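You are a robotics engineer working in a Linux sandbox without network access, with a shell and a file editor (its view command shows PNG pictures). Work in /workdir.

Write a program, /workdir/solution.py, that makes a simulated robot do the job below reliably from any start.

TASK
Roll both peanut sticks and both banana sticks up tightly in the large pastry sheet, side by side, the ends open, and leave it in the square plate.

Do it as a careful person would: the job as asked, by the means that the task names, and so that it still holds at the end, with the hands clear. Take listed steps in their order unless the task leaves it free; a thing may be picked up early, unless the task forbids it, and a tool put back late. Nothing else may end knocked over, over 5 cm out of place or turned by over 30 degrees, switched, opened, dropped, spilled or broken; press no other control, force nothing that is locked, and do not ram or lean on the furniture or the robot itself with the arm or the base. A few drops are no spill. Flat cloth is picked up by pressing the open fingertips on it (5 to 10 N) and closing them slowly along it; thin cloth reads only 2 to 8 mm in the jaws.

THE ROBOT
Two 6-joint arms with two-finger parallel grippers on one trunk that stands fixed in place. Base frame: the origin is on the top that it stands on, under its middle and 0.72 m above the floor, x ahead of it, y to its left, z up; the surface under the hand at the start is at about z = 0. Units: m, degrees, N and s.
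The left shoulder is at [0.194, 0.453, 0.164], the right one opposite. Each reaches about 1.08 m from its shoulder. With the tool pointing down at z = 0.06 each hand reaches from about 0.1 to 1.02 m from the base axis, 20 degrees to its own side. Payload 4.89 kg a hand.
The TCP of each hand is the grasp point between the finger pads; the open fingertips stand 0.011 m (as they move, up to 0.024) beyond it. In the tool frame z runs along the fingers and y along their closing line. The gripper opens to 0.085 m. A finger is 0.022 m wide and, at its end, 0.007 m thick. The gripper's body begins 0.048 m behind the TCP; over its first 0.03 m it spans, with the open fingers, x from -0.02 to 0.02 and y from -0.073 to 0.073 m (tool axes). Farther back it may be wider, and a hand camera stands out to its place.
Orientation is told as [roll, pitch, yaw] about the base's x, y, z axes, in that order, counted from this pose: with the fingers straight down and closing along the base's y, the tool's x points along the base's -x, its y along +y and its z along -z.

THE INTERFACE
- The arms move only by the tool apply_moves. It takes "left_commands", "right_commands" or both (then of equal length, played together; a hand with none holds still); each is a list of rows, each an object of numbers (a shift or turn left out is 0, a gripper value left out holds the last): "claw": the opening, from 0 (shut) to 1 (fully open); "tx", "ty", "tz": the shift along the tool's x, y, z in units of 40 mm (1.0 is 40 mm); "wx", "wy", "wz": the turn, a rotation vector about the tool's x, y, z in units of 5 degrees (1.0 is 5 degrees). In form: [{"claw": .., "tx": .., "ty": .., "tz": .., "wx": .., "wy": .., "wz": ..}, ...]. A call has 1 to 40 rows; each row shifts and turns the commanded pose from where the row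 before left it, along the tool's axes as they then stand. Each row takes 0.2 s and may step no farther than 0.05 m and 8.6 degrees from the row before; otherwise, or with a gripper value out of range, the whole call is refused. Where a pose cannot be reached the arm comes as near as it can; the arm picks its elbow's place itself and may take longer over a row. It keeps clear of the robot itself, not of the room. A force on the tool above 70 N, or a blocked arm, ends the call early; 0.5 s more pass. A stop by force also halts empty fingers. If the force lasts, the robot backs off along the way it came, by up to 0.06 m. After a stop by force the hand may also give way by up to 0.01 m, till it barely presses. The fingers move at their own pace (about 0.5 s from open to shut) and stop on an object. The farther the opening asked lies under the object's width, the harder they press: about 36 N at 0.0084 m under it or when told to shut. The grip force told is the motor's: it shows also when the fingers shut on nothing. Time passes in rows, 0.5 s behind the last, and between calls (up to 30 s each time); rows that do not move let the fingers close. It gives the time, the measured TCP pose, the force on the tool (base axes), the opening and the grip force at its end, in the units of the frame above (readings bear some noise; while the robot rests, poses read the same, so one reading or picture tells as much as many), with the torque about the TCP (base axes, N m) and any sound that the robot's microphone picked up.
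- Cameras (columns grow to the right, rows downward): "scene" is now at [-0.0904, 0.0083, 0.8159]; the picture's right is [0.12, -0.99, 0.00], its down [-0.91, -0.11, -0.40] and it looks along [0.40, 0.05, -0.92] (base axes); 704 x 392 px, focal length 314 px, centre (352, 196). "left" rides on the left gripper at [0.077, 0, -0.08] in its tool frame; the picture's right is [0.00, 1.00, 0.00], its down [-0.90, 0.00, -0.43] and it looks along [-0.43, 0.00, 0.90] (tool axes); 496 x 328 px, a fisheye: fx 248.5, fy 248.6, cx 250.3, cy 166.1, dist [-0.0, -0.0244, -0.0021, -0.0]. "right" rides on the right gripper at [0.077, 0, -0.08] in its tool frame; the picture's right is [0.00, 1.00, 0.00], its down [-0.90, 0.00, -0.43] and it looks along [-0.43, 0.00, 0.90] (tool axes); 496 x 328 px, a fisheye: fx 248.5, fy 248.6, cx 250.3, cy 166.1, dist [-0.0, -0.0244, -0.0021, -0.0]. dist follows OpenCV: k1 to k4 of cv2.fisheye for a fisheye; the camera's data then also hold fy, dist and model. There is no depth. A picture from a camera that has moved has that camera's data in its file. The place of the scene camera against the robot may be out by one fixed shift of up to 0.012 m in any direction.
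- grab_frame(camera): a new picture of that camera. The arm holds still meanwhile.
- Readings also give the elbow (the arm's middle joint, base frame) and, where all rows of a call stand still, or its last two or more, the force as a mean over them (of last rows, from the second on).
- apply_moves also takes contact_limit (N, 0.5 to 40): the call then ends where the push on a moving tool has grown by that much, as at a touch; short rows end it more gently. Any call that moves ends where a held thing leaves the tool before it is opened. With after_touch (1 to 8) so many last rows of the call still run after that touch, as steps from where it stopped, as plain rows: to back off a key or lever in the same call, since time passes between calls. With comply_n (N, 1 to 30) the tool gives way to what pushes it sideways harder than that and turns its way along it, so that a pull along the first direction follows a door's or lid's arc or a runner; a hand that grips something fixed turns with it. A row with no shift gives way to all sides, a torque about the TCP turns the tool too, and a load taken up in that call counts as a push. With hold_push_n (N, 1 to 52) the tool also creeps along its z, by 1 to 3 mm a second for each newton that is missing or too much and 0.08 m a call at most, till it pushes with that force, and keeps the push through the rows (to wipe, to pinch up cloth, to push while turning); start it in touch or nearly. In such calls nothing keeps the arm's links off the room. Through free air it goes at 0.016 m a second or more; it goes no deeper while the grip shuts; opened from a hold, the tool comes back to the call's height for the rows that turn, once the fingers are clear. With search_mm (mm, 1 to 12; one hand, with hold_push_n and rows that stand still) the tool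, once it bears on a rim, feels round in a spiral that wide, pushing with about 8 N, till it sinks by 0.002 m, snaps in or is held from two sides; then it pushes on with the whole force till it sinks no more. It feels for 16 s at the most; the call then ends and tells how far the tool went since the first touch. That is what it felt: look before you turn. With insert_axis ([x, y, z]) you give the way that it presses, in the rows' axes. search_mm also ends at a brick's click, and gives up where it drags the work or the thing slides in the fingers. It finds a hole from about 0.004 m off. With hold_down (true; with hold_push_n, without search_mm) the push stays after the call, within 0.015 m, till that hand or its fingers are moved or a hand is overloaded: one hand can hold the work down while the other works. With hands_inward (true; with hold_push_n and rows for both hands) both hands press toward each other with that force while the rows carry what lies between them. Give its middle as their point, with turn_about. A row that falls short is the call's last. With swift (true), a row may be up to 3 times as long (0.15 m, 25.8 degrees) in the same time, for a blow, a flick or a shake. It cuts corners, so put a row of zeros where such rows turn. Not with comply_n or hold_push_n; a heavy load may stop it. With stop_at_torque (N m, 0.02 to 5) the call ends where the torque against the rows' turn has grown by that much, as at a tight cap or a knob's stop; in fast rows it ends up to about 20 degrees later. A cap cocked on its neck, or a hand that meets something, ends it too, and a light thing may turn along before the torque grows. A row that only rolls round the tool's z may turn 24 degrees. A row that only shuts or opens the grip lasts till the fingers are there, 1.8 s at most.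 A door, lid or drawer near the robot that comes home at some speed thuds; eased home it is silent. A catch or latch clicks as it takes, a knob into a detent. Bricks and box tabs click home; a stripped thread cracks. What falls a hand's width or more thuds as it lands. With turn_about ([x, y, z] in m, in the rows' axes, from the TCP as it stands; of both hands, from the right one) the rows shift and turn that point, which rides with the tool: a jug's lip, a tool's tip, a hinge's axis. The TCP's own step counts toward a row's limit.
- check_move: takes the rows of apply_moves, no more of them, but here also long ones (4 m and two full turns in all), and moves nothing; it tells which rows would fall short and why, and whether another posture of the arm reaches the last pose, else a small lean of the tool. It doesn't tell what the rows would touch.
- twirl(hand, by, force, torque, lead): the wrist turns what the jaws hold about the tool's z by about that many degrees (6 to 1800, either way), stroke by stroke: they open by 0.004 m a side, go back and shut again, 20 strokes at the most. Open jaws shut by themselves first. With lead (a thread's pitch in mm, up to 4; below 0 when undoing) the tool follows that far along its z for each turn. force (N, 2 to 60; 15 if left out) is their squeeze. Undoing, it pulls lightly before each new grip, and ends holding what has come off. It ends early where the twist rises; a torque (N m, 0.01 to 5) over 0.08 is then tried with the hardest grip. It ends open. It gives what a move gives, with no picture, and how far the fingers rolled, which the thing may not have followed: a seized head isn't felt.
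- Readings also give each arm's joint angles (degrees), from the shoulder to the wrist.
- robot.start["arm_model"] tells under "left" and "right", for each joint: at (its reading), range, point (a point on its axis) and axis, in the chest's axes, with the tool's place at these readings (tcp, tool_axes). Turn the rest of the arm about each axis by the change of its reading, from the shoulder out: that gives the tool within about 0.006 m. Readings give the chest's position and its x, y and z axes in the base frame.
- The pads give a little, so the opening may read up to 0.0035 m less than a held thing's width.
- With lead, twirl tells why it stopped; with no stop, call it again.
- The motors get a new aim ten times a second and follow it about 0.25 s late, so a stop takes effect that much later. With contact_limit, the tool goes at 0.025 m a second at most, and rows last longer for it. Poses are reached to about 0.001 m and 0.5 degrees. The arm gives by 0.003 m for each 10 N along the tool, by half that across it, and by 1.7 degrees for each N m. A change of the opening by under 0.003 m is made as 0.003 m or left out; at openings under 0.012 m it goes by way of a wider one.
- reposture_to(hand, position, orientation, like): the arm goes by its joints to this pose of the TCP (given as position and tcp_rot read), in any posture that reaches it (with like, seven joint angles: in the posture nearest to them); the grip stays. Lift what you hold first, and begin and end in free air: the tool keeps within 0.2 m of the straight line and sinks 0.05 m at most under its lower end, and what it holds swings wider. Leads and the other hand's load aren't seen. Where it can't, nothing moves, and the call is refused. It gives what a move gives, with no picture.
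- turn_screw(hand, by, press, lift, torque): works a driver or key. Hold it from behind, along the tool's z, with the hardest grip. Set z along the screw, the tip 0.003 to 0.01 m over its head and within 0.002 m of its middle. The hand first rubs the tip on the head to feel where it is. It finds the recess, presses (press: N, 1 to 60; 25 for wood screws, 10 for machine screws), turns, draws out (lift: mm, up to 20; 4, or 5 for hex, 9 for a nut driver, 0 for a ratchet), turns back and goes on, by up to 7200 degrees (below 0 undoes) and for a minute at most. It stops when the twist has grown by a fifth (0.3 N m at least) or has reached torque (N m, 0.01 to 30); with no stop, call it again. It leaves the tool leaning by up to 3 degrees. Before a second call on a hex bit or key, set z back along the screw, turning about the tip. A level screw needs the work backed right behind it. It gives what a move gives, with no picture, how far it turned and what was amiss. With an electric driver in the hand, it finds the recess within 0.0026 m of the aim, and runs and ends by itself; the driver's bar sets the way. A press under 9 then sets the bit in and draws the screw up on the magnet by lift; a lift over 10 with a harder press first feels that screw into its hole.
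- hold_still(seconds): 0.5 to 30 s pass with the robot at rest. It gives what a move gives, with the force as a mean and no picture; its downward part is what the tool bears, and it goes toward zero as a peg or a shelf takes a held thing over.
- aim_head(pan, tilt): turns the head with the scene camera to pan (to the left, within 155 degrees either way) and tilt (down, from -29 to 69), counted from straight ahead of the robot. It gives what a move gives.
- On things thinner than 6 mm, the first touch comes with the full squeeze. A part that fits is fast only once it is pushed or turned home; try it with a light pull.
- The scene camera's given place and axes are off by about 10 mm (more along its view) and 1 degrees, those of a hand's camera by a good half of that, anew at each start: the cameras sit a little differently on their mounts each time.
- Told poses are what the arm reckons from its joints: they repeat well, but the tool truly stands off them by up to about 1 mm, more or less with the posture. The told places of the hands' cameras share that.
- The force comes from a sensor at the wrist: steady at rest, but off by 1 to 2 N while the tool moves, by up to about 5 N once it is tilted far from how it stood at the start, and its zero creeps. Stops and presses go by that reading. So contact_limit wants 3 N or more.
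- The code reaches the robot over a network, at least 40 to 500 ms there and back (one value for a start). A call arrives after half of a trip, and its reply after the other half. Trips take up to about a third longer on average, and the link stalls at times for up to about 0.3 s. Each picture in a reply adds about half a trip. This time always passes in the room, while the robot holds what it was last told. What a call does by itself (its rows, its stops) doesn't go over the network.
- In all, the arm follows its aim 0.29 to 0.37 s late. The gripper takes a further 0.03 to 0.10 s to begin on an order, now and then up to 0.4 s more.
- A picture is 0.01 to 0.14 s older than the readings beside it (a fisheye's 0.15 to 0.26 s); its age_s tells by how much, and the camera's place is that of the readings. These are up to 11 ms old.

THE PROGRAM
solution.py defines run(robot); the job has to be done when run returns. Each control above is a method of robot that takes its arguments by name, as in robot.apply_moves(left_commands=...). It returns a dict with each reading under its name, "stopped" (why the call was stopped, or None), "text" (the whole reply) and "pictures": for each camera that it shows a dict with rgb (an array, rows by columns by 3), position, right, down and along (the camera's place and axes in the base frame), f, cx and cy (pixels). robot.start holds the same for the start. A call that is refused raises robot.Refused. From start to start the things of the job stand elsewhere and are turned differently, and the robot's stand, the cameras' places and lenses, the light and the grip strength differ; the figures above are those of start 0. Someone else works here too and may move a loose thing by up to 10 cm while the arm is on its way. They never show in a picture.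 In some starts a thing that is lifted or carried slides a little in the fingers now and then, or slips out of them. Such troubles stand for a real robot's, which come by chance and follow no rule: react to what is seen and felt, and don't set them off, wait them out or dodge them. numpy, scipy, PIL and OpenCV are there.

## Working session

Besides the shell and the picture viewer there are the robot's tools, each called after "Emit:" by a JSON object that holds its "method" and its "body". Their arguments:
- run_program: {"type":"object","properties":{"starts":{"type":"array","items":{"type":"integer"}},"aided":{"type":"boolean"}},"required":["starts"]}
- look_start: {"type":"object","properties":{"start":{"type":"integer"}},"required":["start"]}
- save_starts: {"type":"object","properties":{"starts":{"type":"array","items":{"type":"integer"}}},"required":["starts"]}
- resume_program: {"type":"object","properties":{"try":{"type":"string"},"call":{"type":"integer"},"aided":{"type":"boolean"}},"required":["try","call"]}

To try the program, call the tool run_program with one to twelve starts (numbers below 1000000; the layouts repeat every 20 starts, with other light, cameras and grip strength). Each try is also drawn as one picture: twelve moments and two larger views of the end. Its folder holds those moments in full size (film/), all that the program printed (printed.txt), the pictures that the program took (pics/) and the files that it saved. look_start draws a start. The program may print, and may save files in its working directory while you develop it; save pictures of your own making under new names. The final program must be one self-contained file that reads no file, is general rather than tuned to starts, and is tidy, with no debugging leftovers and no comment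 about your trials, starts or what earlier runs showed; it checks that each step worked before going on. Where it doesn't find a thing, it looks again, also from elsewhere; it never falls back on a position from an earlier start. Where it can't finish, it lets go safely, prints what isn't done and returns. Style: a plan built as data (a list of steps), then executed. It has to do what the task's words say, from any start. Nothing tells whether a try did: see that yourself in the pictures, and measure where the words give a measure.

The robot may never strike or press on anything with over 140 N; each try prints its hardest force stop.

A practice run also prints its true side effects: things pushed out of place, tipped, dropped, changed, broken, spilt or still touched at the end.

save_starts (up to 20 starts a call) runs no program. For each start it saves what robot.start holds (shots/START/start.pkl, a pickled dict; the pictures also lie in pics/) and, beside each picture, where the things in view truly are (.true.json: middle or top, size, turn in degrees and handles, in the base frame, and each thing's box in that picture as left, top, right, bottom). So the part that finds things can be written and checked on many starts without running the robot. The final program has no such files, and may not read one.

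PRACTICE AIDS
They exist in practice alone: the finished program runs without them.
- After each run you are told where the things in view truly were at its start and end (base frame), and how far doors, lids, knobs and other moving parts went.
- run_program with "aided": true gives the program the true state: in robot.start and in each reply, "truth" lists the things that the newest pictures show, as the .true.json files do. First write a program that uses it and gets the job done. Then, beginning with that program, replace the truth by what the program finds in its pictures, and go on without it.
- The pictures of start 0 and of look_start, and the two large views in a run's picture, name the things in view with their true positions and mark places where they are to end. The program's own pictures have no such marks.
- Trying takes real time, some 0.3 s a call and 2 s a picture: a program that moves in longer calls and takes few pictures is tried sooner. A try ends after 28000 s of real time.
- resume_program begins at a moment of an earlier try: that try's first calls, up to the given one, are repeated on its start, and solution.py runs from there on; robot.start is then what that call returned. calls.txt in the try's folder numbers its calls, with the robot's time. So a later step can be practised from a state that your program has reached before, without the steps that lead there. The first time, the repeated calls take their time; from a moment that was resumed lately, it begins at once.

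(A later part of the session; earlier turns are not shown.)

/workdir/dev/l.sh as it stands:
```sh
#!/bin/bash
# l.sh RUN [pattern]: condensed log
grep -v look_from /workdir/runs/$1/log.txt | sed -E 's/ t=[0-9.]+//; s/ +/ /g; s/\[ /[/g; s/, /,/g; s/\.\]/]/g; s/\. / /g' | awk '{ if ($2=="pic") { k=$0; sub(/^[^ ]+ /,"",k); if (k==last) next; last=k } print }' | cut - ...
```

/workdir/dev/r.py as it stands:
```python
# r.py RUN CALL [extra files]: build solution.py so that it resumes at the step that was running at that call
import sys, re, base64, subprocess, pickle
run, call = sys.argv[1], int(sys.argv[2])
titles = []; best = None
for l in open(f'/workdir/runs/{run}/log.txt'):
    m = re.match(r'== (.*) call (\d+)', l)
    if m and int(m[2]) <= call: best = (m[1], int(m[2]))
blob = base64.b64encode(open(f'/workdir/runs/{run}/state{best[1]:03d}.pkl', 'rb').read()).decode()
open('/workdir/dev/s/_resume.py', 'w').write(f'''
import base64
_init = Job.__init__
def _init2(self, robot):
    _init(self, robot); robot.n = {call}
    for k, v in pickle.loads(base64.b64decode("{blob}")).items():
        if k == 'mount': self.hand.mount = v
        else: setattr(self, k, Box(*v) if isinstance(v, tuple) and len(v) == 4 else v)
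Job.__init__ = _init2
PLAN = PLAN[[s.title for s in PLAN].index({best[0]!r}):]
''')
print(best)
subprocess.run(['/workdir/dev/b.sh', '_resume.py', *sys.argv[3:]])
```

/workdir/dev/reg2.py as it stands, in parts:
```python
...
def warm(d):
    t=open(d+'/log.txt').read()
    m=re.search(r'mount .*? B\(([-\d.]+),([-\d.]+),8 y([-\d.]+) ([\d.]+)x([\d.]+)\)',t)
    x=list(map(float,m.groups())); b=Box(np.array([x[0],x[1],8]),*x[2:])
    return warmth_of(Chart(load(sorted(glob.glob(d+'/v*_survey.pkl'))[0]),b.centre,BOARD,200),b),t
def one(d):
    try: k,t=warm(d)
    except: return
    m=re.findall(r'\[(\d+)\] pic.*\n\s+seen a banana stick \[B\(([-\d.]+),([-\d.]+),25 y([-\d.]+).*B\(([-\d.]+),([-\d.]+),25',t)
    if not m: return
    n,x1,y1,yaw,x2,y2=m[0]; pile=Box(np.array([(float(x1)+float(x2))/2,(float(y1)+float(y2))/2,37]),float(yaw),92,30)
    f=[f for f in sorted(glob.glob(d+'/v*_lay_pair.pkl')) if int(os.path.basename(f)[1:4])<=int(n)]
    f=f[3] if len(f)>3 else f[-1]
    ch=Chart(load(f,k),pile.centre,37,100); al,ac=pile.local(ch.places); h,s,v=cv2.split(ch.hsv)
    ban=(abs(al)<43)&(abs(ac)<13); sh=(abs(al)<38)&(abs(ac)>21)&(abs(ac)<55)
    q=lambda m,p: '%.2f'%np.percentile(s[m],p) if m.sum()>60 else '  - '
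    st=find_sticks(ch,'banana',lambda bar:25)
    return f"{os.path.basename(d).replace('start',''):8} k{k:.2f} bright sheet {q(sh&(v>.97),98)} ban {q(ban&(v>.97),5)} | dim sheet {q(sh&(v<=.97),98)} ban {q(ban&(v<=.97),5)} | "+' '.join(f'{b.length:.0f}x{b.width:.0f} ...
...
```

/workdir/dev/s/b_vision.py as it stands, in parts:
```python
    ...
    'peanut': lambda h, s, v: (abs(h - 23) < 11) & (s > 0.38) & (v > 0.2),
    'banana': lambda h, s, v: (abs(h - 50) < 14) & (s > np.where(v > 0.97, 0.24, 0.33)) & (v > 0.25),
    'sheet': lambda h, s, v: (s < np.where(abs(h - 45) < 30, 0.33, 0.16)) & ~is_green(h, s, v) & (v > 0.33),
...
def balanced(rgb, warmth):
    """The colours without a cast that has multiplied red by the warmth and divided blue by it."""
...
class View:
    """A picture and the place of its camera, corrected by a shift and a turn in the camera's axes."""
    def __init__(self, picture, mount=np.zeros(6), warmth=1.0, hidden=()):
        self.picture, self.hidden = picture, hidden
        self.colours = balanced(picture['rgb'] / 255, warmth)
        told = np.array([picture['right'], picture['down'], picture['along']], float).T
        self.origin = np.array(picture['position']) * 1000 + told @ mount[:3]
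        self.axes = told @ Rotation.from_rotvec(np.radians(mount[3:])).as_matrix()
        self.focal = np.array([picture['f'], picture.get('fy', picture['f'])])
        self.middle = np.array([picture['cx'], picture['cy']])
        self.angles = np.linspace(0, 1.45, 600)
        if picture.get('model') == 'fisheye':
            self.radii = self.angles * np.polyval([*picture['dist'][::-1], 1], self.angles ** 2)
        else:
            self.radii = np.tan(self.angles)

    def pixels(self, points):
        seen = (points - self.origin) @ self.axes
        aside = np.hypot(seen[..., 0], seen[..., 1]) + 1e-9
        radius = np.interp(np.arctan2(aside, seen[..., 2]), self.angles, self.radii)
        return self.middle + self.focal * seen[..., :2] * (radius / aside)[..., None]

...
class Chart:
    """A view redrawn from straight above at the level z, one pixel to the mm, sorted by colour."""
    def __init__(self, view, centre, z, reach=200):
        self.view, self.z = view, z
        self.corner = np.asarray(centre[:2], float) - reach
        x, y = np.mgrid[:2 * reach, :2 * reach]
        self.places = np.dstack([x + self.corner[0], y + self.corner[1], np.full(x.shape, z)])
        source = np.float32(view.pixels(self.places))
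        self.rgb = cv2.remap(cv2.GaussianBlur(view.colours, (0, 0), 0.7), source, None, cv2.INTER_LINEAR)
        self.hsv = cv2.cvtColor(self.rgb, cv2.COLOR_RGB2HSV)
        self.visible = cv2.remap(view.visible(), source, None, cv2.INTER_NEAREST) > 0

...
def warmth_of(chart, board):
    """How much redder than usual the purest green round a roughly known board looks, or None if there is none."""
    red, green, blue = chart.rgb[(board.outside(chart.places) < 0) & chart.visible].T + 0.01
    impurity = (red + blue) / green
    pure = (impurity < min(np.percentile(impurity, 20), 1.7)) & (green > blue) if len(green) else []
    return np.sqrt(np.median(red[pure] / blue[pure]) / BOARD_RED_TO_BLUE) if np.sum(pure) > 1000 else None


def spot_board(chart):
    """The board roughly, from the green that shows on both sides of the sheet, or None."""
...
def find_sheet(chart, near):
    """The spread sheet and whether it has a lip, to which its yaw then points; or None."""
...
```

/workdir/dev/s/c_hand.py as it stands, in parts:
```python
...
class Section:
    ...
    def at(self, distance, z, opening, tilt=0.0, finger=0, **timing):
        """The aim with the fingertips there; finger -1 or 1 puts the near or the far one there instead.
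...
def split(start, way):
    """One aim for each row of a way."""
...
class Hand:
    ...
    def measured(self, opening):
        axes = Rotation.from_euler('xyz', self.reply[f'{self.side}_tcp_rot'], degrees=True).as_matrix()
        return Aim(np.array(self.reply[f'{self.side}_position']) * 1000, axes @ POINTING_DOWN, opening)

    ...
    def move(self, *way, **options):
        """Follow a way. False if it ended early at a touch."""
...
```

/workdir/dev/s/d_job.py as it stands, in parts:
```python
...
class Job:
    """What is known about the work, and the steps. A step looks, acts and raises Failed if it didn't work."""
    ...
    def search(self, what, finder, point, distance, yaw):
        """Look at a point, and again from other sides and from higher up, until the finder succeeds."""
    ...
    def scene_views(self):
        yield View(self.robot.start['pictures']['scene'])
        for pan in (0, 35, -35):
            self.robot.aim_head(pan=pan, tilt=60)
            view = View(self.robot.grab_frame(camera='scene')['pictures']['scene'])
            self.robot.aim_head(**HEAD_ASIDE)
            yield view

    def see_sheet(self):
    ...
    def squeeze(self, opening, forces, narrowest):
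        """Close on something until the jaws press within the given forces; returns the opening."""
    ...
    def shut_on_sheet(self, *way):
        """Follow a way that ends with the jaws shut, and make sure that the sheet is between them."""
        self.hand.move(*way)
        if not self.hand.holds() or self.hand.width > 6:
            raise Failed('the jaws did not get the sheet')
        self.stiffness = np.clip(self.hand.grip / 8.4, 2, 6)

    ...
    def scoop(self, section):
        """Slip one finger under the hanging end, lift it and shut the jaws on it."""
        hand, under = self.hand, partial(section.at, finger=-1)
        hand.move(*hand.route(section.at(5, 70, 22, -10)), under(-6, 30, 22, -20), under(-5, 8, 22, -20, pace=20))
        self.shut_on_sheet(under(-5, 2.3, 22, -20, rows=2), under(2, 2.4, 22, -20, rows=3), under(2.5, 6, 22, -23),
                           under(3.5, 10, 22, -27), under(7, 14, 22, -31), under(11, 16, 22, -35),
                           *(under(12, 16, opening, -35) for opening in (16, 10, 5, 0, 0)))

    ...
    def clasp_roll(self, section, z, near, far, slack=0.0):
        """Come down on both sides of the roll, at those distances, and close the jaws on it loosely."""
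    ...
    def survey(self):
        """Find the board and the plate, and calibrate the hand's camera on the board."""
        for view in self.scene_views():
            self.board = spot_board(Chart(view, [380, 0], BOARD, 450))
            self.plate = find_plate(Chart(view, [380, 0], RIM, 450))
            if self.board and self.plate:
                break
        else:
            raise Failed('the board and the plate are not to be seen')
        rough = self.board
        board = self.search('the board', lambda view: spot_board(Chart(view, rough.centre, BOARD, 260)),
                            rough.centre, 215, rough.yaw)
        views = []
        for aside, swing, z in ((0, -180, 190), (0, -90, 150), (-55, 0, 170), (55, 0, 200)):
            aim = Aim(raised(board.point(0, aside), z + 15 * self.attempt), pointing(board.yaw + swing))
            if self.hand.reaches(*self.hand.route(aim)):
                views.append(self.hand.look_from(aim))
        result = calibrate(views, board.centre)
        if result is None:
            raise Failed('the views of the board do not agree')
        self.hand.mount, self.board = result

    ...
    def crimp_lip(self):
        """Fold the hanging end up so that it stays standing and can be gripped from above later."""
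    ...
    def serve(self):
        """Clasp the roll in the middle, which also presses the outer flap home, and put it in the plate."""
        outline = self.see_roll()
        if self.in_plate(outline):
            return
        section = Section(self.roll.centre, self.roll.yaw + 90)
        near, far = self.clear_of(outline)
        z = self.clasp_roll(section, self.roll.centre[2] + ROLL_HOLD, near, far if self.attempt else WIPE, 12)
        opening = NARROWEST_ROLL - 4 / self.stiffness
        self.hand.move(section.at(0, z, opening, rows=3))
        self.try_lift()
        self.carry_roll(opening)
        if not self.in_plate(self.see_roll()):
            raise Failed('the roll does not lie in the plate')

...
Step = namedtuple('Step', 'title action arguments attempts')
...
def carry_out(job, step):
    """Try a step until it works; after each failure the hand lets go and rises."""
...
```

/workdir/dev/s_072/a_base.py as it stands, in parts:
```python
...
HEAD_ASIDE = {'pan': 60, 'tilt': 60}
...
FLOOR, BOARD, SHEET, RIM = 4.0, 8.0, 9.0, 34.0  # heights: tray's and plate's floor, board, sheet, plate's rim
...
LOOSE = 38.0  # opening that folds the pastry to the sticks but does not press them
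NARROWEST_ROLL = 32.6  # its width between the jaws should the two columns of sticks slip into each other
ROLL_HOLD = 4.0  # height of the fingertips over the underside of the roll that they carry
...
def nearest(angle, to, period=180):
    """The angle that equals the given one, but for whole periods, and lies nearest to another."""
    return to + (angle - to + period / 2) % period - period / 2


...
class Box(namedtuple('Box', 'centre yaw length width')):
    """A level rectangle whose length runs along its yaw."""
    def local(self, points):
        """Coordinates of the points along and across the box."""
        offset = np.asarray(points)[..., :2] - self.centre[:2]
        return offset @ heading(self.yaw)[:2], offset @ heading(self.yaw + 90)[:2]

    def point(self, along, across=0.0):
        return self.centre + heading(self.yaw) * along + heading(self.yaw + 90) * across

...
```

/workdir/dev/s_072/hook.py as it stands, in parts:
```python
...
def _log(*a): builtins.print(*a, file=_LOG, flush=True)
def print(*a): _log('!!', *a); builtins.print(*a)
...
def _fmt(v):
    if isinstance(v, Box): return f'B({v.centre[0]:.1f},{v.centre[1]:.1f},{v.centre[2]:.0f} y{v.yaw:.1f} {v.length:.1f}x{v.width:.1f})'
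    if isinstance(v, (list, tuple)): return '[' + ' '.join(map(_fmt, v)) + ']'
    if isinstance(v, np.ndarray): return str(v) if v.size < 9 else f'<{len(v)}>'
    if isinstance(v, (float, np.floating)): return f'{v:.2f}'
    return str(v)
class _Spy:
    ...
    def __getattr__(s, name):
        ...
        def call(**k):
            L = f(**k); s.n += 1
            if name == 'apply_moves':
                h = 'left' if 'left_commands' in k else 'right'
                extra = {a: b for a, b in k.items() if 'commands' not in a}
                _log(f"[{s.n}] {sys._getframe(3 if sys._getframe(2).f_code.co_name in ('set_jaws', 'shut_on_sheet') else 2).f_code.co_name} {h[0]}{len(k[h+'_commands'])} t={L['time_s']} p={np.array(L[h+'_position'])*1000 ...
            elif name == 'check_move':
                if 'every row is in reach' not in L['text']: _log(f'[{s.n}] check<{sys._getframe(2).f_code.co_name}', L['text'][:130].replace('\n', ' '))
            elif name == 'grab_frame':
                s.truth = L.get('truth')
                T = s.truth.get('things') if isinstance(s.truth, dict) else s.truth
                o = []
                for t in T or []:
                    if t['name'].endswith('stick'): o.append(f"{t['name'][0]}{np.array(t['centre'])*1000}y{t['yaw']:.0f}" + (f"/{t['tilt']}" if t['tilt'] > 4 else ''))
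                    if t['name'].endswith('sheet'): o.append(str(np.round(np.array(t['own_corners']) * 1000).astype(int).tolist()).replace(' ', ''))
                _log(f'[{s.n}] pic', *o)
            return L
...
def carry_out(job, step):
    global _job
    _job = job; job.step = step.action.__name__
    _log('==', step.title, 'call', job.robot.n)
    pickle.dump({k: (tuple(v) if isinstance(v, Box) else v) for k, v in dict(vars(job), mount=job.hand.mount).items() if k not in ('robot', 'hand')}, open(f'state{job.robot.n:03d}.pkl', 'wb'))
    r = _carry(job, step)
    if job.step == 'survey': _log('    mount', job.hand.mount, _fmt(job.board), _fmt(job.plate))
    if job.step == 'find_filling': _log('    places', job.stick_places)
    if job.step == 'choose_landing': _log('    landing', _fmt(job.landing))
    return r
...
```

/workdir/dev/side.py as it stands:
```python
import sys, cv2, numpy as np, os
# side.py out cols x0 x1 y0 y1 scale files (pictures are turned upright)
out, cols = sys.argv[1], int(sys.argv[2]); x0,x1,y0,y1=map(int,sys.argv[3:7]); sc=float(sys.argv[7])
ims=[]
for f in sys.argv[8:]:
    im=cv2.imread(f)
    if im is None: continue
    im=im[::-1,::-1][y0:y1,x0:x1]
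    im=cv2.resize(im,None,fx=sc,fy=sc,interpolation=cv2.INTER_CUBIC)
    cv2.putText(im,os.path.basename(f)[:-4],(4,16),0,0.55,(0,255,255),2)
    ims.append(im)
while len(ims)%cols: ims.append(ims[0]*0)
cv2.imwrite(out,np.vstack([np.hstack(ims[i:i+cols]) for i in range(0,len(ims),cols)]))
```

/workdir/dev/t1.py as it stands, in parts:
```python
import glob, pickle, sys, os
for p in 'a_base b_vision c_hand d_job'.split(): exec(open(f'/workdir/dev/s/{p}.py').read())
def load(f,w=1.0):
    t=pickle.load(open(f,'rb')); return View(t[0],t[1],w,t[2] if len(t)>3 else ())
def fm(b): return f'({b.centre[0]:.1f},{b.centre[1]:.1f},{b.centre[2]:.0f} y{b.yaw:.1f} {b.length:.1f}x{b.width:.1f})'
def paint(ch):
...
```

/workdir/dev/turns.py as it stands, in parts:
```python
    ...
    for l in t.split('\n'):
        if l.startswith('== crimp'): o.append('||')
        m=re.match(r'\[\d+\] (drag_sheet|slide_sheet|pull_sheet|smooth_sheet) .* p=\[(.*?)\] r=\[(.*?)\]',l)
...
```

View /tmp/m.png

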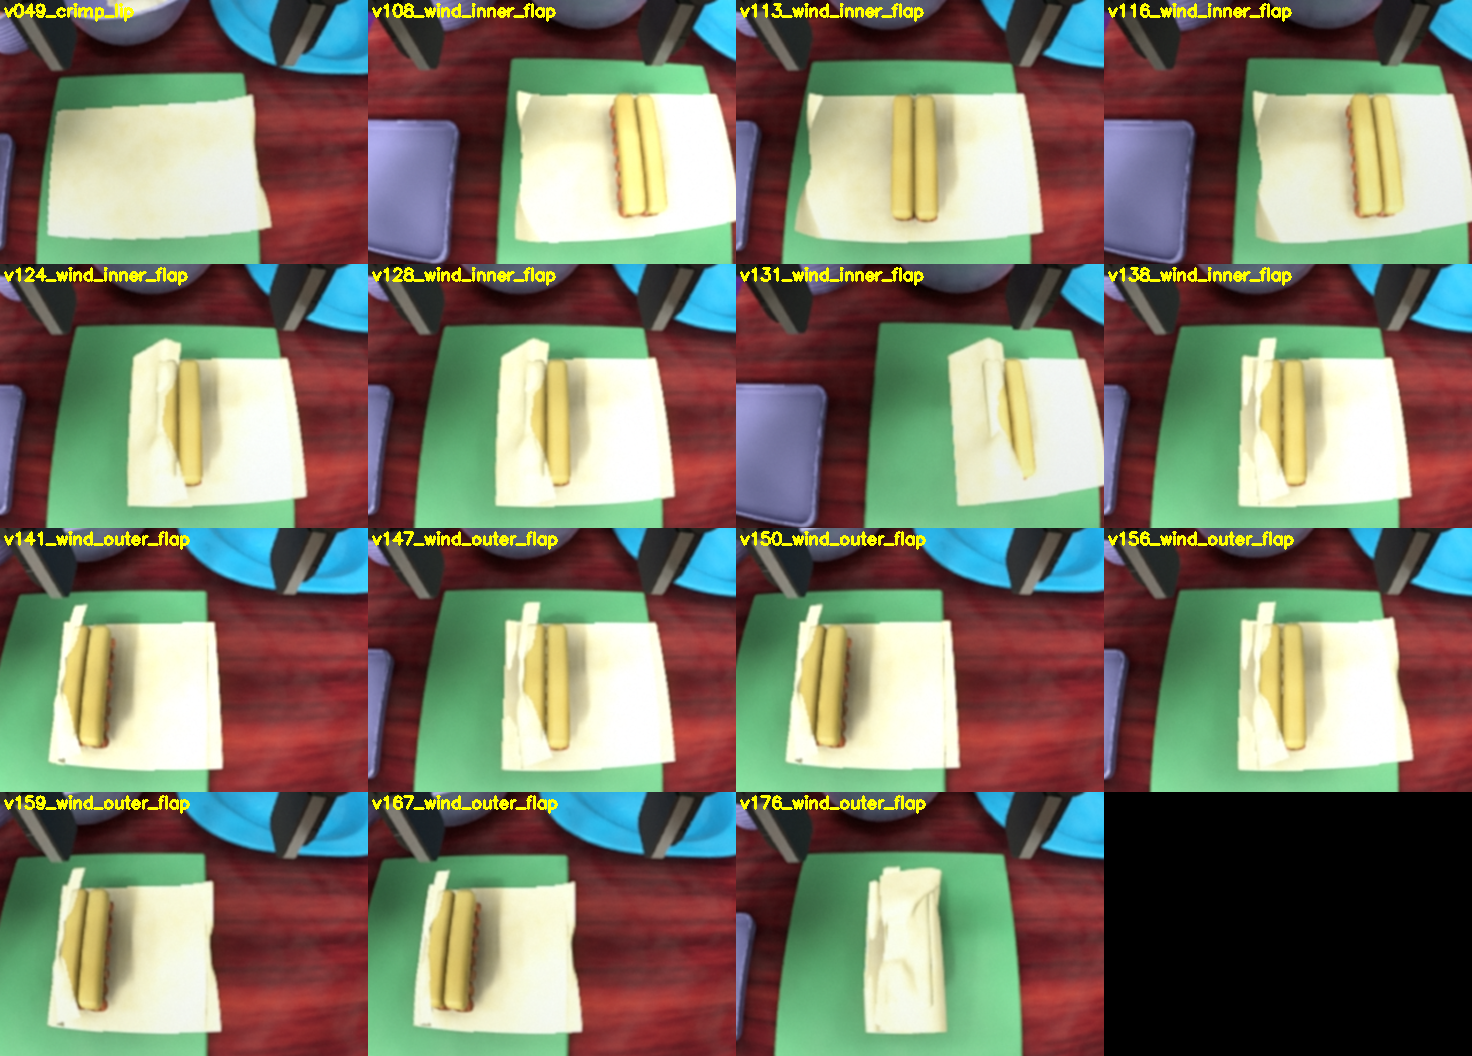

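```bash
cd /workdir; cat > dev/reg3.py <<'E'
exec(open('/workdir/dev/reg2.py').read().split('def one')[0])
def one(d):
    try: k,t=warm(d)
    except: return
    i=t.find('== crimp')
    if i<0: return
    pre=re.findall(r'\[(\d+)\] pic.*\n\s+seen the (?:spread )?sheet \[B\(([-\d.]+),([-\d.]+),8 y([-\d.]+) ([\d.]+)x([\d.]+)',t[:i])
    if not pre: return
    n,*x=pre[-1]; x=list(map(float,x)); b=Box(np.array([x[0],x[1],8]),*x[2:])
    f=glob.glob(d+f'/v{int(n):03d}*.pkl')[0]; v=load(f,k); ch=Chart(v,b.centre,BOARD,260); s=find_sheet(ch,b.centre)[0]; s=s._replace(yaw=nearest(s.yaw,90))
    seg=t[i:t.find('==',i+5)]
    g=sorted(glob.glob(d+'/v*crimp_lip.pkl'))
    if not g: return
    s2=find_sheet(Chart(load(g[0],k),b.centre,BOARD,260),b.centre)
    end=s.point(-s.length/2); oh=-b.local(end)[1]-b.width/2
    # profile across the hanging end
    P=np.array([[s.point(-s.length/2+a,c) for c in range(-10,11,2)] for a in np.arange(-6,6.1,.5)]); px=np.float32(v.pixels(P))
    G=cv2.remap(np.float32(v.picture['rgb'][:,:,1]),px,None,cv2.INTER_LINEAR).mean(1); G=(G-G[0])/(G[-1]-G[0])
    a=np.arange(-6,6.1,.5); G=np.maximum.accumulate(G)
    tr=pickle.load(open(f,'rb'))[3]; e=''
    if tr:
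        T=tr.get('things') if isinstance(tr,dict) else tr
        c=np.array([q for q in T if q['name'].endswith('sheet')][0]['own_corners'])*1000; c=c[np.argsort(c[:,1])][:2].mean(0); e=f'true end {s.local(c)[0]+s.length/2:.1f}'
    lip=s.length-s2[0].length if s2 else 0
    return lip,f"{os.path.basename(d).replace('start',''):8} lip {lip:4.1f} L{s.length:.1f} W{s.width:.1f} board {b.length:.1f}x{b.width:.1f} oh{oh:.1f} bias {s.length-198-(s.width-125)/2:.1f} edge 20/50/80 {np.interp([.2,.5,.8],G,a).round(1)} {e}"
with Pool(2) as p:
    for r in sorted(r for r in p.imap(one,sys.argv[1:]) if r): print(r[1])
E
python3 dev/reg3.py runs/072_* runs/066_* runs/053_* runs/052_* runs/050_* runs/046_*
```

```text
072_701  lip  0.2 L198.2 W122.4 board 201.9x197.9 oh9.4 bias 1.5 edge 20/50/80 [0.4 0.9 1.5] 
072_704  lip  2.4 L197.8 W121.5 board 202.0x198.7 oh6.9 bias 1.5 edge 20/50/80 [-0.7  0.2  1.1] 
066_503  lip  3.0 L199.0 W122.4 board 202.4x199.1 oh12.7 bias 2.3 edge 20/50/80 [-0.9  0.2  1.3] 
053_503  lip  4.2 L198.2 W122.2 board 202.4x198.9 oh12.7 bias 1.6 edge 20/50/80 [-0.7  0.4  1.5] 
072_712  lip  4.9 L198.0 W121.5 board 204.2x199.7 oh8.6 bias 1.7 edge 20/50/80 [-0.7  0.4  1.6] 
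046_312  lip  6.6 L195.1 W122.7 board 203.8x199.4 oh12.3 bias -1.8 edge 20/50/80 [-0.9  0.   0.8] true end 0.5
052_312  lip  6.9 L196.3 W122.3 board 203.8x199.5 oh12.0 bias -0.4 edge 20/50/80 [-1.1 -0.3  0.5] true end 0.1
066_602  lip  6.9 L197.0 W122.6 board 201.6x198.1 oh10.5 bias 0.2 edge 20/50/80 [-1.4 -0.7 -0. ] 
066_606  lip  7.1 L196.2 W122.7 board 202.5x198.9 oh11.4 bias -0.7 edge 20/50/80 [-2.1 -1.2 -0.4] 
050_422  lip  7.1 L197.1 W123.3 board 203.3x199.5 oh12.0 bias -0.1 edge 20/50/80 [-1.6 -1.  -0.2] true end -0.2
052_419  lip  7.5 L197.6 W122.5 board 203.2x199.3 oh11.0 bias 0.8 edge 20/50/80 [-1.2 -0.2  0.9] true end 0.7
046_301  lip  7.6 L197.0 W121.5 board 203.6x199.2 oh12.3 bias 0.7 edge 20/50/80 [-1.7 -0.6  0.5] true end 0.3
046_306  lip  7.7 L197.3 W123.2 board 202.3x198.8 oh12.5 bias 0.2 edge 20/50/80 [-1.6 -0.9 -0. ] true end -0.9
066_619  lip  7.8 L196.0 W122.3 board 203.2x199.6 oh9.1 bias -0.7 edge 20/50/80 [-2.6 -1.5 -0.4] 
072_705  lip  7.8 L196.3 W122.3 board 203.1x199.1 oh9.3 bias -0.4 edge 20/50/80 [-1.6 -0.9 -0.1] 
066_617  lip  7.9 L196.0 W122.9 board 202.4x198.6 oh10.2 bias -1.0 edge 20/50/80 [-1.3 -0.7  0. ] 
052_435  lip  7.9 L197.4 W123.2 board 203.1x199.4 oh12.0 bias 0.3 edge 20/50/80 [-1.9 -0.7  0.5] true end -0.5
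050_402  lip  7.9 L198.3 W122.8 board 202.6x198.9 oh10.4 bias 1.3 edge 20/50/80 [-1.  -0.3  0.4] true end 1.1
052_416  lip  7.9 L197.4 W123.4 board 204.3x200.0 oh11.4 bias 0.1 edge 20/50/80 [-1.6 -1.1 -0.4] true end -0.6
053_505  lip  8.0 L196.7 W122.9 board 203.7x199.9 oh12.8 bias -0.2 edge 20/50/80 [-1.7 -0.8  0. ] 
046_309  lip  8.0 L197.0 W121.8 board 201.4x198.2 oh11.0 bias 0.6 edge 20/50/80 [-1.4 -0.3  0.8] true end -1.2
053_509  lip  8.0 L197.2 W122.8 board 203.6x199.9 oh11.0 bias 0.3 edge 20/50/80 [-1.2 -0.4  0.6] 
053_511  lip  8.1 L197.1 W122.6 board 202.9x199.2 oh11.4 bias 0.3 edge 20/50/80 [-1.3 -0.5  0.1] 
072_707  lip  8.1 L197.1 W122.4 board 201.8x198.4 oh10.4 bias 0.4 edge 20/50/80 [-0.6  0.   0.8] 
050_417  lip  8.1 L197.6 W123.3 board 203.0x199.3 oh9.7 bias 0.5 edge 20/50/80 [-1.7 -1.  -0.3] true end -0.5
046_4    lip  8.2 L197.2 W122.6 board 203.2x199.5 oh13.4 bias 0.4 edge 20/50/80 [-1.  -0.3  0.4] true end 0.5
072_706  lip  8.3 L196.6 W122.2 board 201.9x198.5 oh10.8 bias -0.0 edge 20/50/80 [-1.4 -0.8 -0. ] 
046_305  lip  8.4 L196.9 W122.9 board 203.0x199.3 oh12.2 bias -0.1 edge 20/50/80 [-1.2 -0.5 -0. ] true end -0.5
052_306  lip  8.5 L197.2 W123.1 board 201.9x198.6 oh12.4 bias 0.1 edge 20/50/80 [-1.6 -0.9 -0. ] true end -1.2
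046_15   lip  8.5 L196.7 W122.3 board 203.2x199.4 oh11.5 bias 0.1 edge 20/50/80 [-1.5 -0.4  0.7] true end 0.1
066_615  lip  8.6 L196.8 W122.1 board 202.1x198.6 oh11.1 bias 0.3 edge 20/50/80 [-1.3 -0.8 -0.1] 
053_513  lip  8.6 L197.9 W123.1 board 202.6x198.3 oh12.3 bias 0.9 edge 20/50/80 [-0.9 -0.2  0.4] 
052_417  lip  8.8 L197.7 W123.0 board 203.2x199.5 oh9.2 bias 0.7 edge 20/50/80 [-1.5 -0.8 -0.1] true end 0.3
053_507  lip  8.8 L196.9 W122.8 board 202.2x198.6 oh11.7 bias -0.0 edge 20/50/80 [-1.7 -0.8  0.2] 
072_703  lip  8.9 L197.6 W123.3 board 202.7x199.0 oh9.5 bias 0.5 edge 20/50/80 [-1.4 -0.7  0. ] 
053_510  lip  8.9 L196.9 W123.1 board 203.4x199.3 oh11.9 bias -0.1 edge 20/50/80 [-1.3 -0.6 -0. ] 
072_714  lip  9.0 L197.0 W122.5 board 202.6x198.6 oh10.5 bias 0.2 edge 20/50/80 [-0.8 -0.2  0.4] 
066_616  lip  9.1 L196.3 W121.9 board 203.5x199.6 oh11.3 bias -0.2 edge 20/50/80 [-1.3 -0.1  1. ] 
066_511  lip  9.1 L197.1 W122.7 board 202.8x199.2 oh11.4 bias 0.3 edge 20/50/80 [-1.3 -0.5  0.2] 
053_501  lip  9.1 L198.6 W123.8 board 203.6x199.4 oh11.5 bias 1.2 edge 20/50/80 [-0.9 -0.2  0.4] 
050_435  lip  9.3 L197.5 W123.4 board 203.0x199.3 oh12.9 bias 0.3 edge 20/50/80 [-1.9 -0.8  0.4] true end -0.7
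053_504  lip  9.6 L196.6 W122.6 board 202.9x198.8 oh11.3 bias -0.2 edge 20/50/80 [-1.4 -0.7  0.2] 
066_618  lip  9.6 L196.6 W123.1 board 202.8x199.5 oh9.8 bias -0.5 edge 20/50/80 [-2.  -1.2 -0.4] 
053_514  lip  9.6 L197.7 W123.2 board 202.8x198.6 oh12.0 bias 0.6 edge 20/50/80 [-1.1 -0.2  0.6] 
066_514  lip  9.8 L198.8 W123.4 board 202.9x198.9 oh13.3 bias 1.6 edge 20/50/80 [-0.4  0.4  1.3] 
050_408  lip  9.8 L197.6 W122.4 board 202.6x198.7 oh11.6 bias 0.9 edge 20/50/80 [-0.7 -0.   0.7] true end -0.4
052_402  lip 10.0 L197.7 W122.9 board 202.6x199.0 oh9.7 bias 0.7 edge 20/50/80 [-1.6 -0.9 -0.3] true end 0.5
052_15   lip 10.1 L197.0 W122.6 board 203.3x199.6 oh9.9 bias 0.2 edge 20/50/80 [-1.2 -0.1  0.9] true end 0.7
053_500  lip 11.0 L199.1 W122.4 board 203.2x199.8 oh13.0 bias 2.4 edge 20/50/80 [-0.2  0.8  1.6] 
066_500  lip 11.1 L198.0 W123.1 board 203.1x199.7 oh12.4 bias 1.0 edge 20/50/80 [-0.2  0.7  1.6] 
072_711  lip 12.0 L195.7 W122.7 board 203.6x199.9 oh8.9 bias -1.2 edge 20/50/80 [-2.  -1.2 -0.3] 
046_310  lip 12.4 L195.8 W122.4 board 203.2x199.2 oh12.6 bias -0.9 edge 20/50/80 [-2.1 -1.2 -0.5] true end 0.2
050_416  lip 12.6 L196.8 W123.3 board 203.7x199.6 oh12.2 bias -0.4 edge 20/50/80 [-1.4 -0.8 -0.2] true end -0.6
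072_700  lip 13.3 L197.5 W121.3 board 202.2x198.9 oh7.1 bias 1.4 edge 20/50/80 [-1.4 -0.4  0.6] 
053_508  lip 15.9 L197.5 W123.8 board 203.0x199.3 oh10.7 bias 0.1 edge 20/50/80 [-1.7 -1.  -0.2] 
066_612  lip 15.9 L197.7 W122.2 board 204.6x199.7 oh11.9 bias 1.1 edge 20/50/80 [-1.7 -0.6  0.5] 
072_702  lip 18.9 L197.0 W122.6 board 203.1x199.3 oh10.4 bias 0.2 edge 20/50/80 [-1.3 -0.5  0.4] 
```

```bash
cd /workdir; python3 - <<'E'
p='/workdir/dev/s/b_vision.py'; s=open(p).read()
s=s.replace('''        self.picture, self.hidden = picture, hidden
        self.colours = balanced(picture['rgb'] / 255, warmth)
''','''        self.picture, self.warmth, self.hidden = picture, warmth, hidden
''')
s=s.replace('''        self.rgb = cv2.remap(cv2.GaussianBlur(view.colours, (0, 0), 0.7), source, None, cv2.INTER_LINEAR)
''','''        smooth = cv2.GaussianBlur(balanced(view.picture['rgb'] / 255, view.warmth), (0, 0), 0.7)
        self.rgb = cv2.remap(smooth, source, None, cv2.INTER_LINEAR)
''')
s=s.replace("(s > np.where(v > 0.97, 0.24, 0.33))","(s > np.where(v > 0.97, 0.24, 0.3))")
open(p,'w').write(s)
p='/workdir/dev/s/d_job.py'; s=open(p).read()
s=s.replace('''        yield View(self.robot.start['pictures']['scene'])
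        for pan in (0, 35, -35):
            self.robot.aim_head(pan=pan, tilt=60)
            view = View(self.robot.grab_frame(camera='scene')['pictures']['scene'])
            self.robot.aim_head(**HEAD_ASIDE)
            yield view
''','''        """Pictures from the head, each read as it is and as if it had a warm or a cool cast."""
        for pan in (None, 0, 35, -35):
            reply = self.robot.start
            if pan is not None:
                self.robot.aim_head(pan=pan, tilt=60)
                reply = self.robot.grab_frame(camera='scene')
                self.robot.aim_head(**HEAD_ASIDE)
            for warmth in (1.0, 1.2, 0.8):
                yield View(reply['pictures']['scene'], warmth=warmth)
''')
s=s.replace('''        rough = self.board
        board = self.search('the board', lambda view: spot_board(Chart(view, rough.centre, BOARD, 260)),
                            rough.centre, 215, rough.yaw)
''','''        rough = self.board

        def finder(view):
            view.warmth *= warmth_of(Chart(view, rough.centre, BOARD), rough) or 1
            board = spot_board(Chart(view, rough.centre, BOARD, 260))
            return board and (board, view.warmth)

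        self.hand.warmth = 1.0
        board, self.hand.warmth = self.search('the board', finder, rough.centre, 215, rough.yaw)
''')
s=s.replace('''        opening = NARROWEST_ROLL - 4 / self.stiffness
        self.hand.move(section.at(0, z, opening, rows=3))
''','''        opening = self.squeeze(ROLL_WIDTH - 5.5 / self.stiffness, (2.2, 11), ROLL_WIDTH - 3.5)  # more makes it buckle
''').replace("        z = self.clasp_roll(section, self.roll.centre[2] + ROLL_HOLD","        self.clasp_roll(section, self.roll.centre[2] + ROLL_HOLD")
s=s.replace('''        self.shut_on_sheet(under(-5, 2.3, 22, -20, rows=2), under(2, 2.4, 22, -20, rows=3), under(2.5, 6, 22, -23),
                           under(3.5, 10, 22, -27), under(7, 14, 22, -31), under(11, 16, 22, -35),
''','''        self.shut_on_sheet(under(-5, 2.3, 22, -20, rows=2), under(2.5, 2.4, 22, -20, rows=3), under(4, 5.5, 22, -23),
                           under(5.5, 9.5, 22, -27), under(8.5, 13.5, 22, -31), under(11.5, 16, 22, -35),
''')
open(p,'w').write(s)
p='/workdir/dev/s/a_base.py'; s=open(p).read()
s=s.replace("NARROWEST_ROLL = 32.6  # its width between the jaws should the two columns of sticks slip into each other","ROLL_WIDTH = 34.8  # between jaws that hold it")
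open(p,'w').write(s)
p='/workdir/dev/s/hook.py'; s=open(p).read()
s=s.replace("mount=job.hand.mount)","mount=job.hand.mount, warmth=job.hand.warmth)").replace("_log('    mount', job.hand.mount, _fmt(job.board), _fmt(job.plate))","_log('    mount', job.hand.mount, _fmt(job.board), _fmt(job.plate), 'warmth', _fmt(job.hand.warmth))")
open(p,'w').write(s)
p='/workdir/dev/r.py'; s=open(p).read()
s=s.replace("        if k == 'mount': self.hand.mount = v","        if k in ('mount', 'warmth'): setattr(self.hand, k, v)")
open(p,'w').write(s)
E
cat > dev/s/x1.py <<'E'
OFFS = 0
def _probe(job):
    hand = job.hand; hand.aim = hand.measured(85)
    job.sheet = job.sheet._replace(centre=job.sheet.point(OFFS))
    job.attempt = 0
    job.crimp_lip()
_run = lambda robot: carry_out(Job(robot), Step('probe', _probe, (), 1))
E
grep "== crimp" runs/066_start503/log.txt runs/053_start509/log.txt; grep -c . runs/066_start503/calls.txt; sed -i 's/^OFFS.*/OFFS = -1/' dev/s/x1.py; python3 dev/r.py 066_start503 42 x1.py
```

```text
runs/066_start503/log.txt:== crimp a lip into the hanging end call 42
runs/053_start509/log.txt:== crimp a lip into the hanging end call 30
165
1324 ../../solution.py
('crimp a lip into the hanging end', 42)
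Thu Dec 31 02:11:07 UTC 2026
```

Emit:
{"method": "resume_program", "body": {"try": "066_start503", "call": 42}}

```text
start 503: the program ran to its end; ended at 75 s after 7 calls; force stops 0; side effects: none; picture: runs/074_start503/film.png
truly, at the start (base frame, m): plate top [0.48, -0.201, 0.004], turned 90.0 degrees; large pastry sheet middle [0.25, 0.001, 0.008], its own corners [[0.15, 0.062, 0.008], [0.152, -0.063, 0.008], [0.35, -0.06, 0.008], [0.348, 0.065, 0.008]], 100% lying open; peanut stick middle [0.235, 0.275, 0.012], turned 3.0 degrees; peanut stick middle [0.237, 0.234, 0.012], turned 3.0 degrees; banana stick middle [0.24, 0.193, 0.012], turned 3.0 degrees; banana stick middle [0.242, 0.152, 0.012], turned 3.0 degrees; wide bowl middle [0.462, 0.023, 0.041], turned 90.0 degrees; pastry wrapper middle [0.462, 0.014, 0.01], its own corners [[0.491, 0.004, 0.012], [0.475, 0.04, 0.008], [0.436, 0.027, 0.006], [0.453, -0.016, 0.01]], 100% lying open; pastry wrapper middle [0.483, 0.01, 0.011], its own corners [[0.51, -0.009, 0.022], [0.496, 0.035, 0.009], [0.455, 0.027, 0.008], [0.466, -0.011, 0.01]], 100% lying open; pastry wrapper middle [0.469, 0.016, 0.01], its own corners [[0.505, 0.012, 0.014], [0.477, 0.047, 0.006], [0.435, 0.021, 0.006], [0.457, -0.016, 0.01]], 100% lying open; pastry wrapper middle [0.498, 0.038, 0.01], its own corners [[0.517, 0.018, 0.02], [0.508, 0.061, 0.027], [0.481, 0.057, 0.004], [0.481, 0.012, 0.004]], 93% lying open; pastry wrapper middle [0.48, 0.016, 0.009], its own corners [[0.514, -0.002, 0.023], [0.493, 0.041, 0.008], [0.448, 0.034, 0.006], [0.462, -0.008, 0.008]], 100% lying open; pastry wrapper middle [0.462, 0.018, 0.009], its own corners [[0.487, 0.001, 0.011], [0.484, 0.044, 0.006],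 [0.439, 0.032, 0.006], [0.437, -0.007, 0.006]], 100% lying open; pastry wrapper middle [0.484, 0.023, 0.008], its own corners [[0.517, 0.007, 0.022], [0.499, 0.046, 0.011], [0.452, 0.038, 0.006], [0.464, -0.001, 0.008]], 100% lying open; pastry wrapper middle [0.466, 0.003, 0.009], its own corners [[0.494, -0.014, 0.015], [0.487, 0.025, 0.008], [0.439, 0.019, 0.005], [0.443, -0.019, 0.01]], 100% lying open; pastry wrapper middle [0.481, 0.027, 0.007], its own corners [[0.516, 0.016, 0.02], [0.495, 0.056, 0.012], [0.445, 0.035, 0.005], [0.463, 0.0, 0.008]], 100% lying open
truly, at the end (base frame, m): plate top [0.48, -0.201, 0.004], turned 90.0 degrees; large pastry sheet middle [0.251, -0.011, 0.009], its own corners [[0.192, -0.109, 0.021], [0.313, -0.106, 0.023], [0.311, 0.089, 0.008], [0.186, 0.087, 0.008]], 100% lying open; peanut stick middle [0.235, 0.275, 0.012], turned 3.0 degrees; peanut stick middle [0.237, 0.234, 0.012], turned 3.0 degrees; banana stick middle [0.24, 0.193, 0.012], turned 3.0 degrees; banana stick middle [0.242, 0.152, 0.012], turned 3.0 degrees; rolling board middle [0.25, 0.001, 0.004], turned -89.0 degrees; wide bowl middle [0.462, 0.023, 0.041], turned 90.0 degrees; pastry wrapper middle [0.462, 0.014, 0.01], its own corners [[0.491, 0.004, 0.012], [0.475, 0.04, 0.008], [0.436, 0.027, 0.006], [0.453, -0.016, 0.01]], 100% lying open; pastry wrapper middle [0.469, 0.016, 0.01], its own corners [[0.505, 0.012, 0.014], [0.477, 0.047, 0.006], [0.435, 0.021, 0.006], [0.457, -0.016, 0.01]], 100% lying open; pastry wrapper middle [0.48, 0.016, 0.009], its own corners [[0.514, -0.002, 0.023], [0.493, 0.041, 0.008], [0.448, 0.034, 0.006], [0.462, -0.008, 0.008]], 100% lying open; pastry wrapper middle [0.483, 0.01, 0.011], its own corners [[0.51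, -0.009, 0.022], [0.496, 0.035, 0.009], [0.455, 0.027, 0.008], [0.466, -0.011, 0.01]], 100% lying open; pastry wrapper middle [0.481, 0.027, 0.007], its own corners [[0.516, 0.016, 0.02], [0.495, 0.056, 0.012], [0.445, 0.035, 0.005], [0.463, 0.0, 0.008]], 100% lying open; pastry wrapper middle [0.484, 0.023, 0.008], its own corners [[0.517, 0.007, 0.022], [0.499, 0.046, 0.011], [0.452, 0.038, 0.006], [0.464, -0.001, 0.008]], 100% lying open; pastry wrapper middle [0.498, 0.038, 0.01], its own corners [[0.517, 0.018, 0.02], [0.508, 0.061, 0.027], [0.481, 0.057, 0.004], [0.481, 0.012, 0.004]], 93% lying open; filling tray middle [0.239, 0.213, 0.006], turned -87.0 degrees
```

```bash
cd /workdir; r=$(ls runs | tail -1); dev/l.sh $r 140 | grep "scoop\|seen\|!!\|Error"; sed -i 's/^OFFS.*/OFFS = 4.5/' dev/s/x1.py; python3 dev/r.py 066_start503 42 x1.py
```

```text
[43] scoop l7 p=[253.7 -116 34.7] r=[20.2,0.0,1.1] F=[-0.3,-0.8,0.0] w=21.6 g=0.0 
[44] scoop l14 p=[253.3 -114.6 36 ] r=[34.9,0.2,1.1] F=[-0.2,-1.0,-0.9] w=1.2 g=36.7 
 seen the sheet [B(250.0,1.0,8 y0.6 202.4x199.1) B(251.5,-8.6,8 y271.0 191.6x122.3) True]
1324 ../../solution.py
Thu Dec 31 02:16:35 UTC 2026
('crimp a lip into the hanging end', 42)
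```

Emit:
{"method": "resume_program", "body": {"try": "066_start503", "call": 42}}

```text
start 503: the program ran to its end; ended at 75 s after 7 calls; force stops 0; side effects: none; picture: runs/075_start503/film.png
truly, at the start (base frame, m): plate top [0.48, -0.201, 0.004], turned 90.0 degrees; large pastry sheet middle [0.25, 0.001, 0.008], its own corners [[0.15, 0.062, 0.008], [0.152, -0.063, 0.008], [0.35, -0.06, 0.008], [0.348, 0.065, 0.008]], 100% lying open; peanut stick middle [0.235, 0.275, 0.012], turned 3.0 degrees; peanut stick middle [0.237, 0.234, 0.012], turned 3.0 degrees; banana stick middle [0.24, 0.193, 0.012], turned 3.0 degrees; banana stick middle [0.242, 0.152, 0.012], turned 3.0 degrees; wide bowl middle [0.462, 0.023, 0.041], turned 90.0 degrees; pastry wrapper middle [0.462, 0.014, 0.01], its own corners [[0.491, 0.004, 0.012], [0.475, 0.04, 0.008], [0.436, 0.027, 0.006], [0.453, -0.016, 0.01]], 100% lying open; pastry wrapper middle [0.483, 0.01, 0.011], its own corners [[0.51, -0.009, 0.022], [0.496, 0.035, 0.009], [0.455, 0.027, 0.008], [0.466, -0.011, 0.01]], 100% lying open; pastry wrapper middle [0.469, 0.016, 0.01], its own corners [[0.505, 0.012, 0.014], [0.477, 0.047, 0.006], [0.435, 0.021, 0.006], [0.457, -0.016, 0.01]], 100% lying open; pastry wrapper middle [0.498, 0.038, 0.01], its own corners [[0.517, 0.018, 0.02], [0.508, 0.061, 0.027], [0.481, 0.057, 0.004], [0.481, 0.012, 0.004]], 93% lying open; pastry wrapper middle [0.48, 0.016, 0.009], its own corners [[0.514, -0.002, 0.023], [0.493, 0.041, 0.008], [0.448, 0.034, 0.006], [0.462, -0.008, 0.008]], 100% lying open; pastry wrapper middle [0.462, 0.018, 0.009], its own corners [[0.487, 0.001, 0.011], [0.484, 0.044, 0.006], [0.439, 0.032, 0.006], [0.437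, -0.007, 0.006]], 100% lying open; pastry wrapper middle [0.484, 0.023, 0.008], its own corners [[0.517, 0.007, 0.022], [0.499, 0.046, 0.011], [0.452, 0.038, 0.006], [0.464, -0.001, 0.008]], 100% lying open; pastry wrapper middle [0.466, 0.003, 0.009], its own corners [[0.494, -0.014, 0.015], [0.487, 0.025, 0.008], [0.439, 0.019, 0.005], [0.443, -0.019, 0.01]], 100% lying open; pastry wrapper middle [0.481, 0.027, 0.007], its own corners [[0.516, 0.016, 0.02], [0.495, 0.056, 0.012], [0.445, 0.035, 0.005], [0.463, 0.0, 0.008]], 100% lying open
truly, at the end (base frame, m): plate top [0.48, -0.201, 0.004], turned 90.0 degrees; large pastry sheet middle [0.251, -0.013, 0.009], its own corners [[0.196, -0.109, 0.001], [0.309, -0.108, 0.002], [0.311, 0.086, 0.008], [0.186, 0.083, 0.008]], 97% lying open; peanut stick middle [0.235, 0.275, 0.012], turned 3.0 degrees; peanut stick middle [0.237, 0.234, 0.012], turned 3.0 degrees; banana stick middle [0.24, 0.193, 0.012], turned 3.0 degrees; banana stick middle [0.242, 0.152, 0.012], turned 3.0 degrees; rolling board middle [0.25, 0.001, 0.004], turned -89.0 degrees; wide bowl middle [0.462, 0.023, 0.041], turned 90.0 degrees; pastry wrapper middle [0.462, 0.014, 0.01], its own corners [[0.491, 0.004, 0.012], [0.475, 0.04, 0.008], [0.436, 0.027, 0.006], [0.453, -0.016, 0.01]], 100% lying open; pastry wrapper middle [0.469, 0.016, 0.01], its own corners [[0.505, 0.012, 0.014], [0.477, 0.047, 0.006], [0.435, 0.021, 0.006], [0.457, -0.016, 0.01]], 100% lying open; pastry wrapper middle [0.48, 0.016, 0.009], its own corners [[0.514, -0.002, 0.023], [0.493, 0.041, 0.008], [0.448, 0.034, 0.006], [0.462, -0.008, 0.008]], 100% lying open; pastry wrapper middle [0.483, 0.01, 0.011], its own corners [[0.51, -0.009, 0.022], [0.496, 0.035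, 0.009], [0.455, 0.027, 0.008], [0.466, -0.011, 0.01]], 100% lying open; pastry wrapper middle [0.481, 0.027, 0.007], its own corners [[0.516, 0.016, 0.02], [0.495, 0.056, 0.012], [0.445, 0.035, 0.005], [0.463, 0.0, 0.008]], 100% lying open; pastry wrapper middle [0.484, 0.023, 0.008], its own corners [[0.517, 0.007, 0.022], [0.499, 0.046, 0.011], [0.452, 0.038, 0.006], [0.464, -0.001, 0.008]], 100% lying open; pastry wrapper middle [0.498, 0.038, 0.01], its own corners [[0.517, 0.018, 0.02], [0.508, 0.061, 0.027], [0.481, 0.057, 0.004], [0.481, 0.012, 0.004]], 93% lying open; filling tray middle [0.239, 0.213, 0.006], turned -87.0 degrees
```

```bash
cd /workdir; r=$(ls runs | tail -1); dev/l.sh $r 140 | grep "scoop\|seen\|!!\|Error"
```

```text
[43] scoop l7 p=[252.9 -110.6 33.7] r=[20.1,0.0,1.1] F=[-0.1,-0.6,-0.1] w=21.6 g=0.0 
[44] scoop l14 p=[253.6 -109.7 36.5] r=[35.0,0.0,1.1] F=[-0.3,-0.9,-0.8] w=1.6 g=36.5 
 seen the sheet [B(250.0,0.9,8 y0.6 202.4x199.1) B(251.5,-9.1,8 y271.2 185.5x122.5) True]
```

```bash
cd /workdir; ls runs | tail -3; sed -i 's/^OFFS.*/OFFS = 2.8/' dev/s/x1.py; python3 dev/r.py 066_start503 42 x1.py; python3 dev/side.py /tmp/m.png 2 90 410 90 328 1.6 runs/074_start503/v*.png runs/075_start503/v*.png
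```

```text
072_start714
074_start503
075_start503
1324 ../../solution.py
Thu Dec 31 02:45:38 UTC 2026
('crimp a lip into the hanging end', 42)
```

View /tmp/m.png

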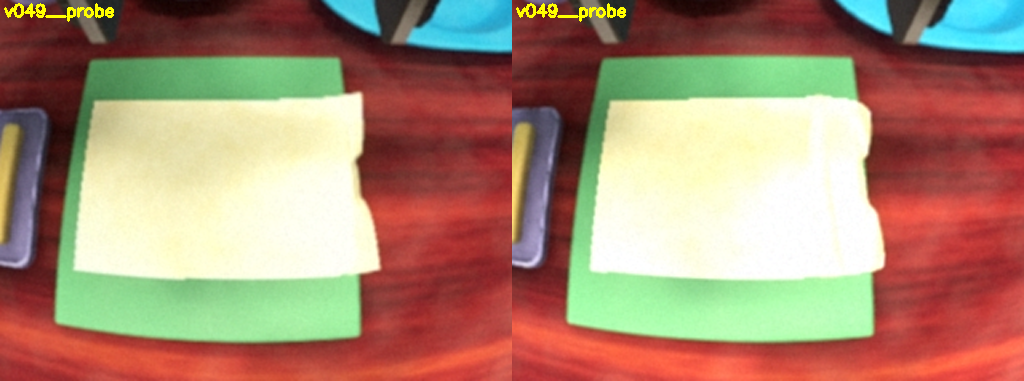

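```bash
cd /workdir; python3 - <<'E'
p='/workdir/dev/s/d_job.py'; s=open(p).read()
s=s.replace('''under(2.5, 2.4, 22, -20, rows=3), under(4, 5.5, 22, -23),
                           under(5.5, 9.5, 22, -27),''','''under(1.7, 2.4, 22, -20, rows=3), under(2.8, 5.5, 22, -23),
                           under(5.2, 9.2, 22, -27),''')
open(p,'w').write(s)
E
sed -i 's/^OFFS.*/OFFS = 4.0/' dev/s/x1.py; python3 dev/r.py 066_start503 42 x1.py
```

```text
1324 ../../solution.py
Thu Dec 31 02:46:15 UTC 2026
('crimp a lip into the hanging end', 42)
```

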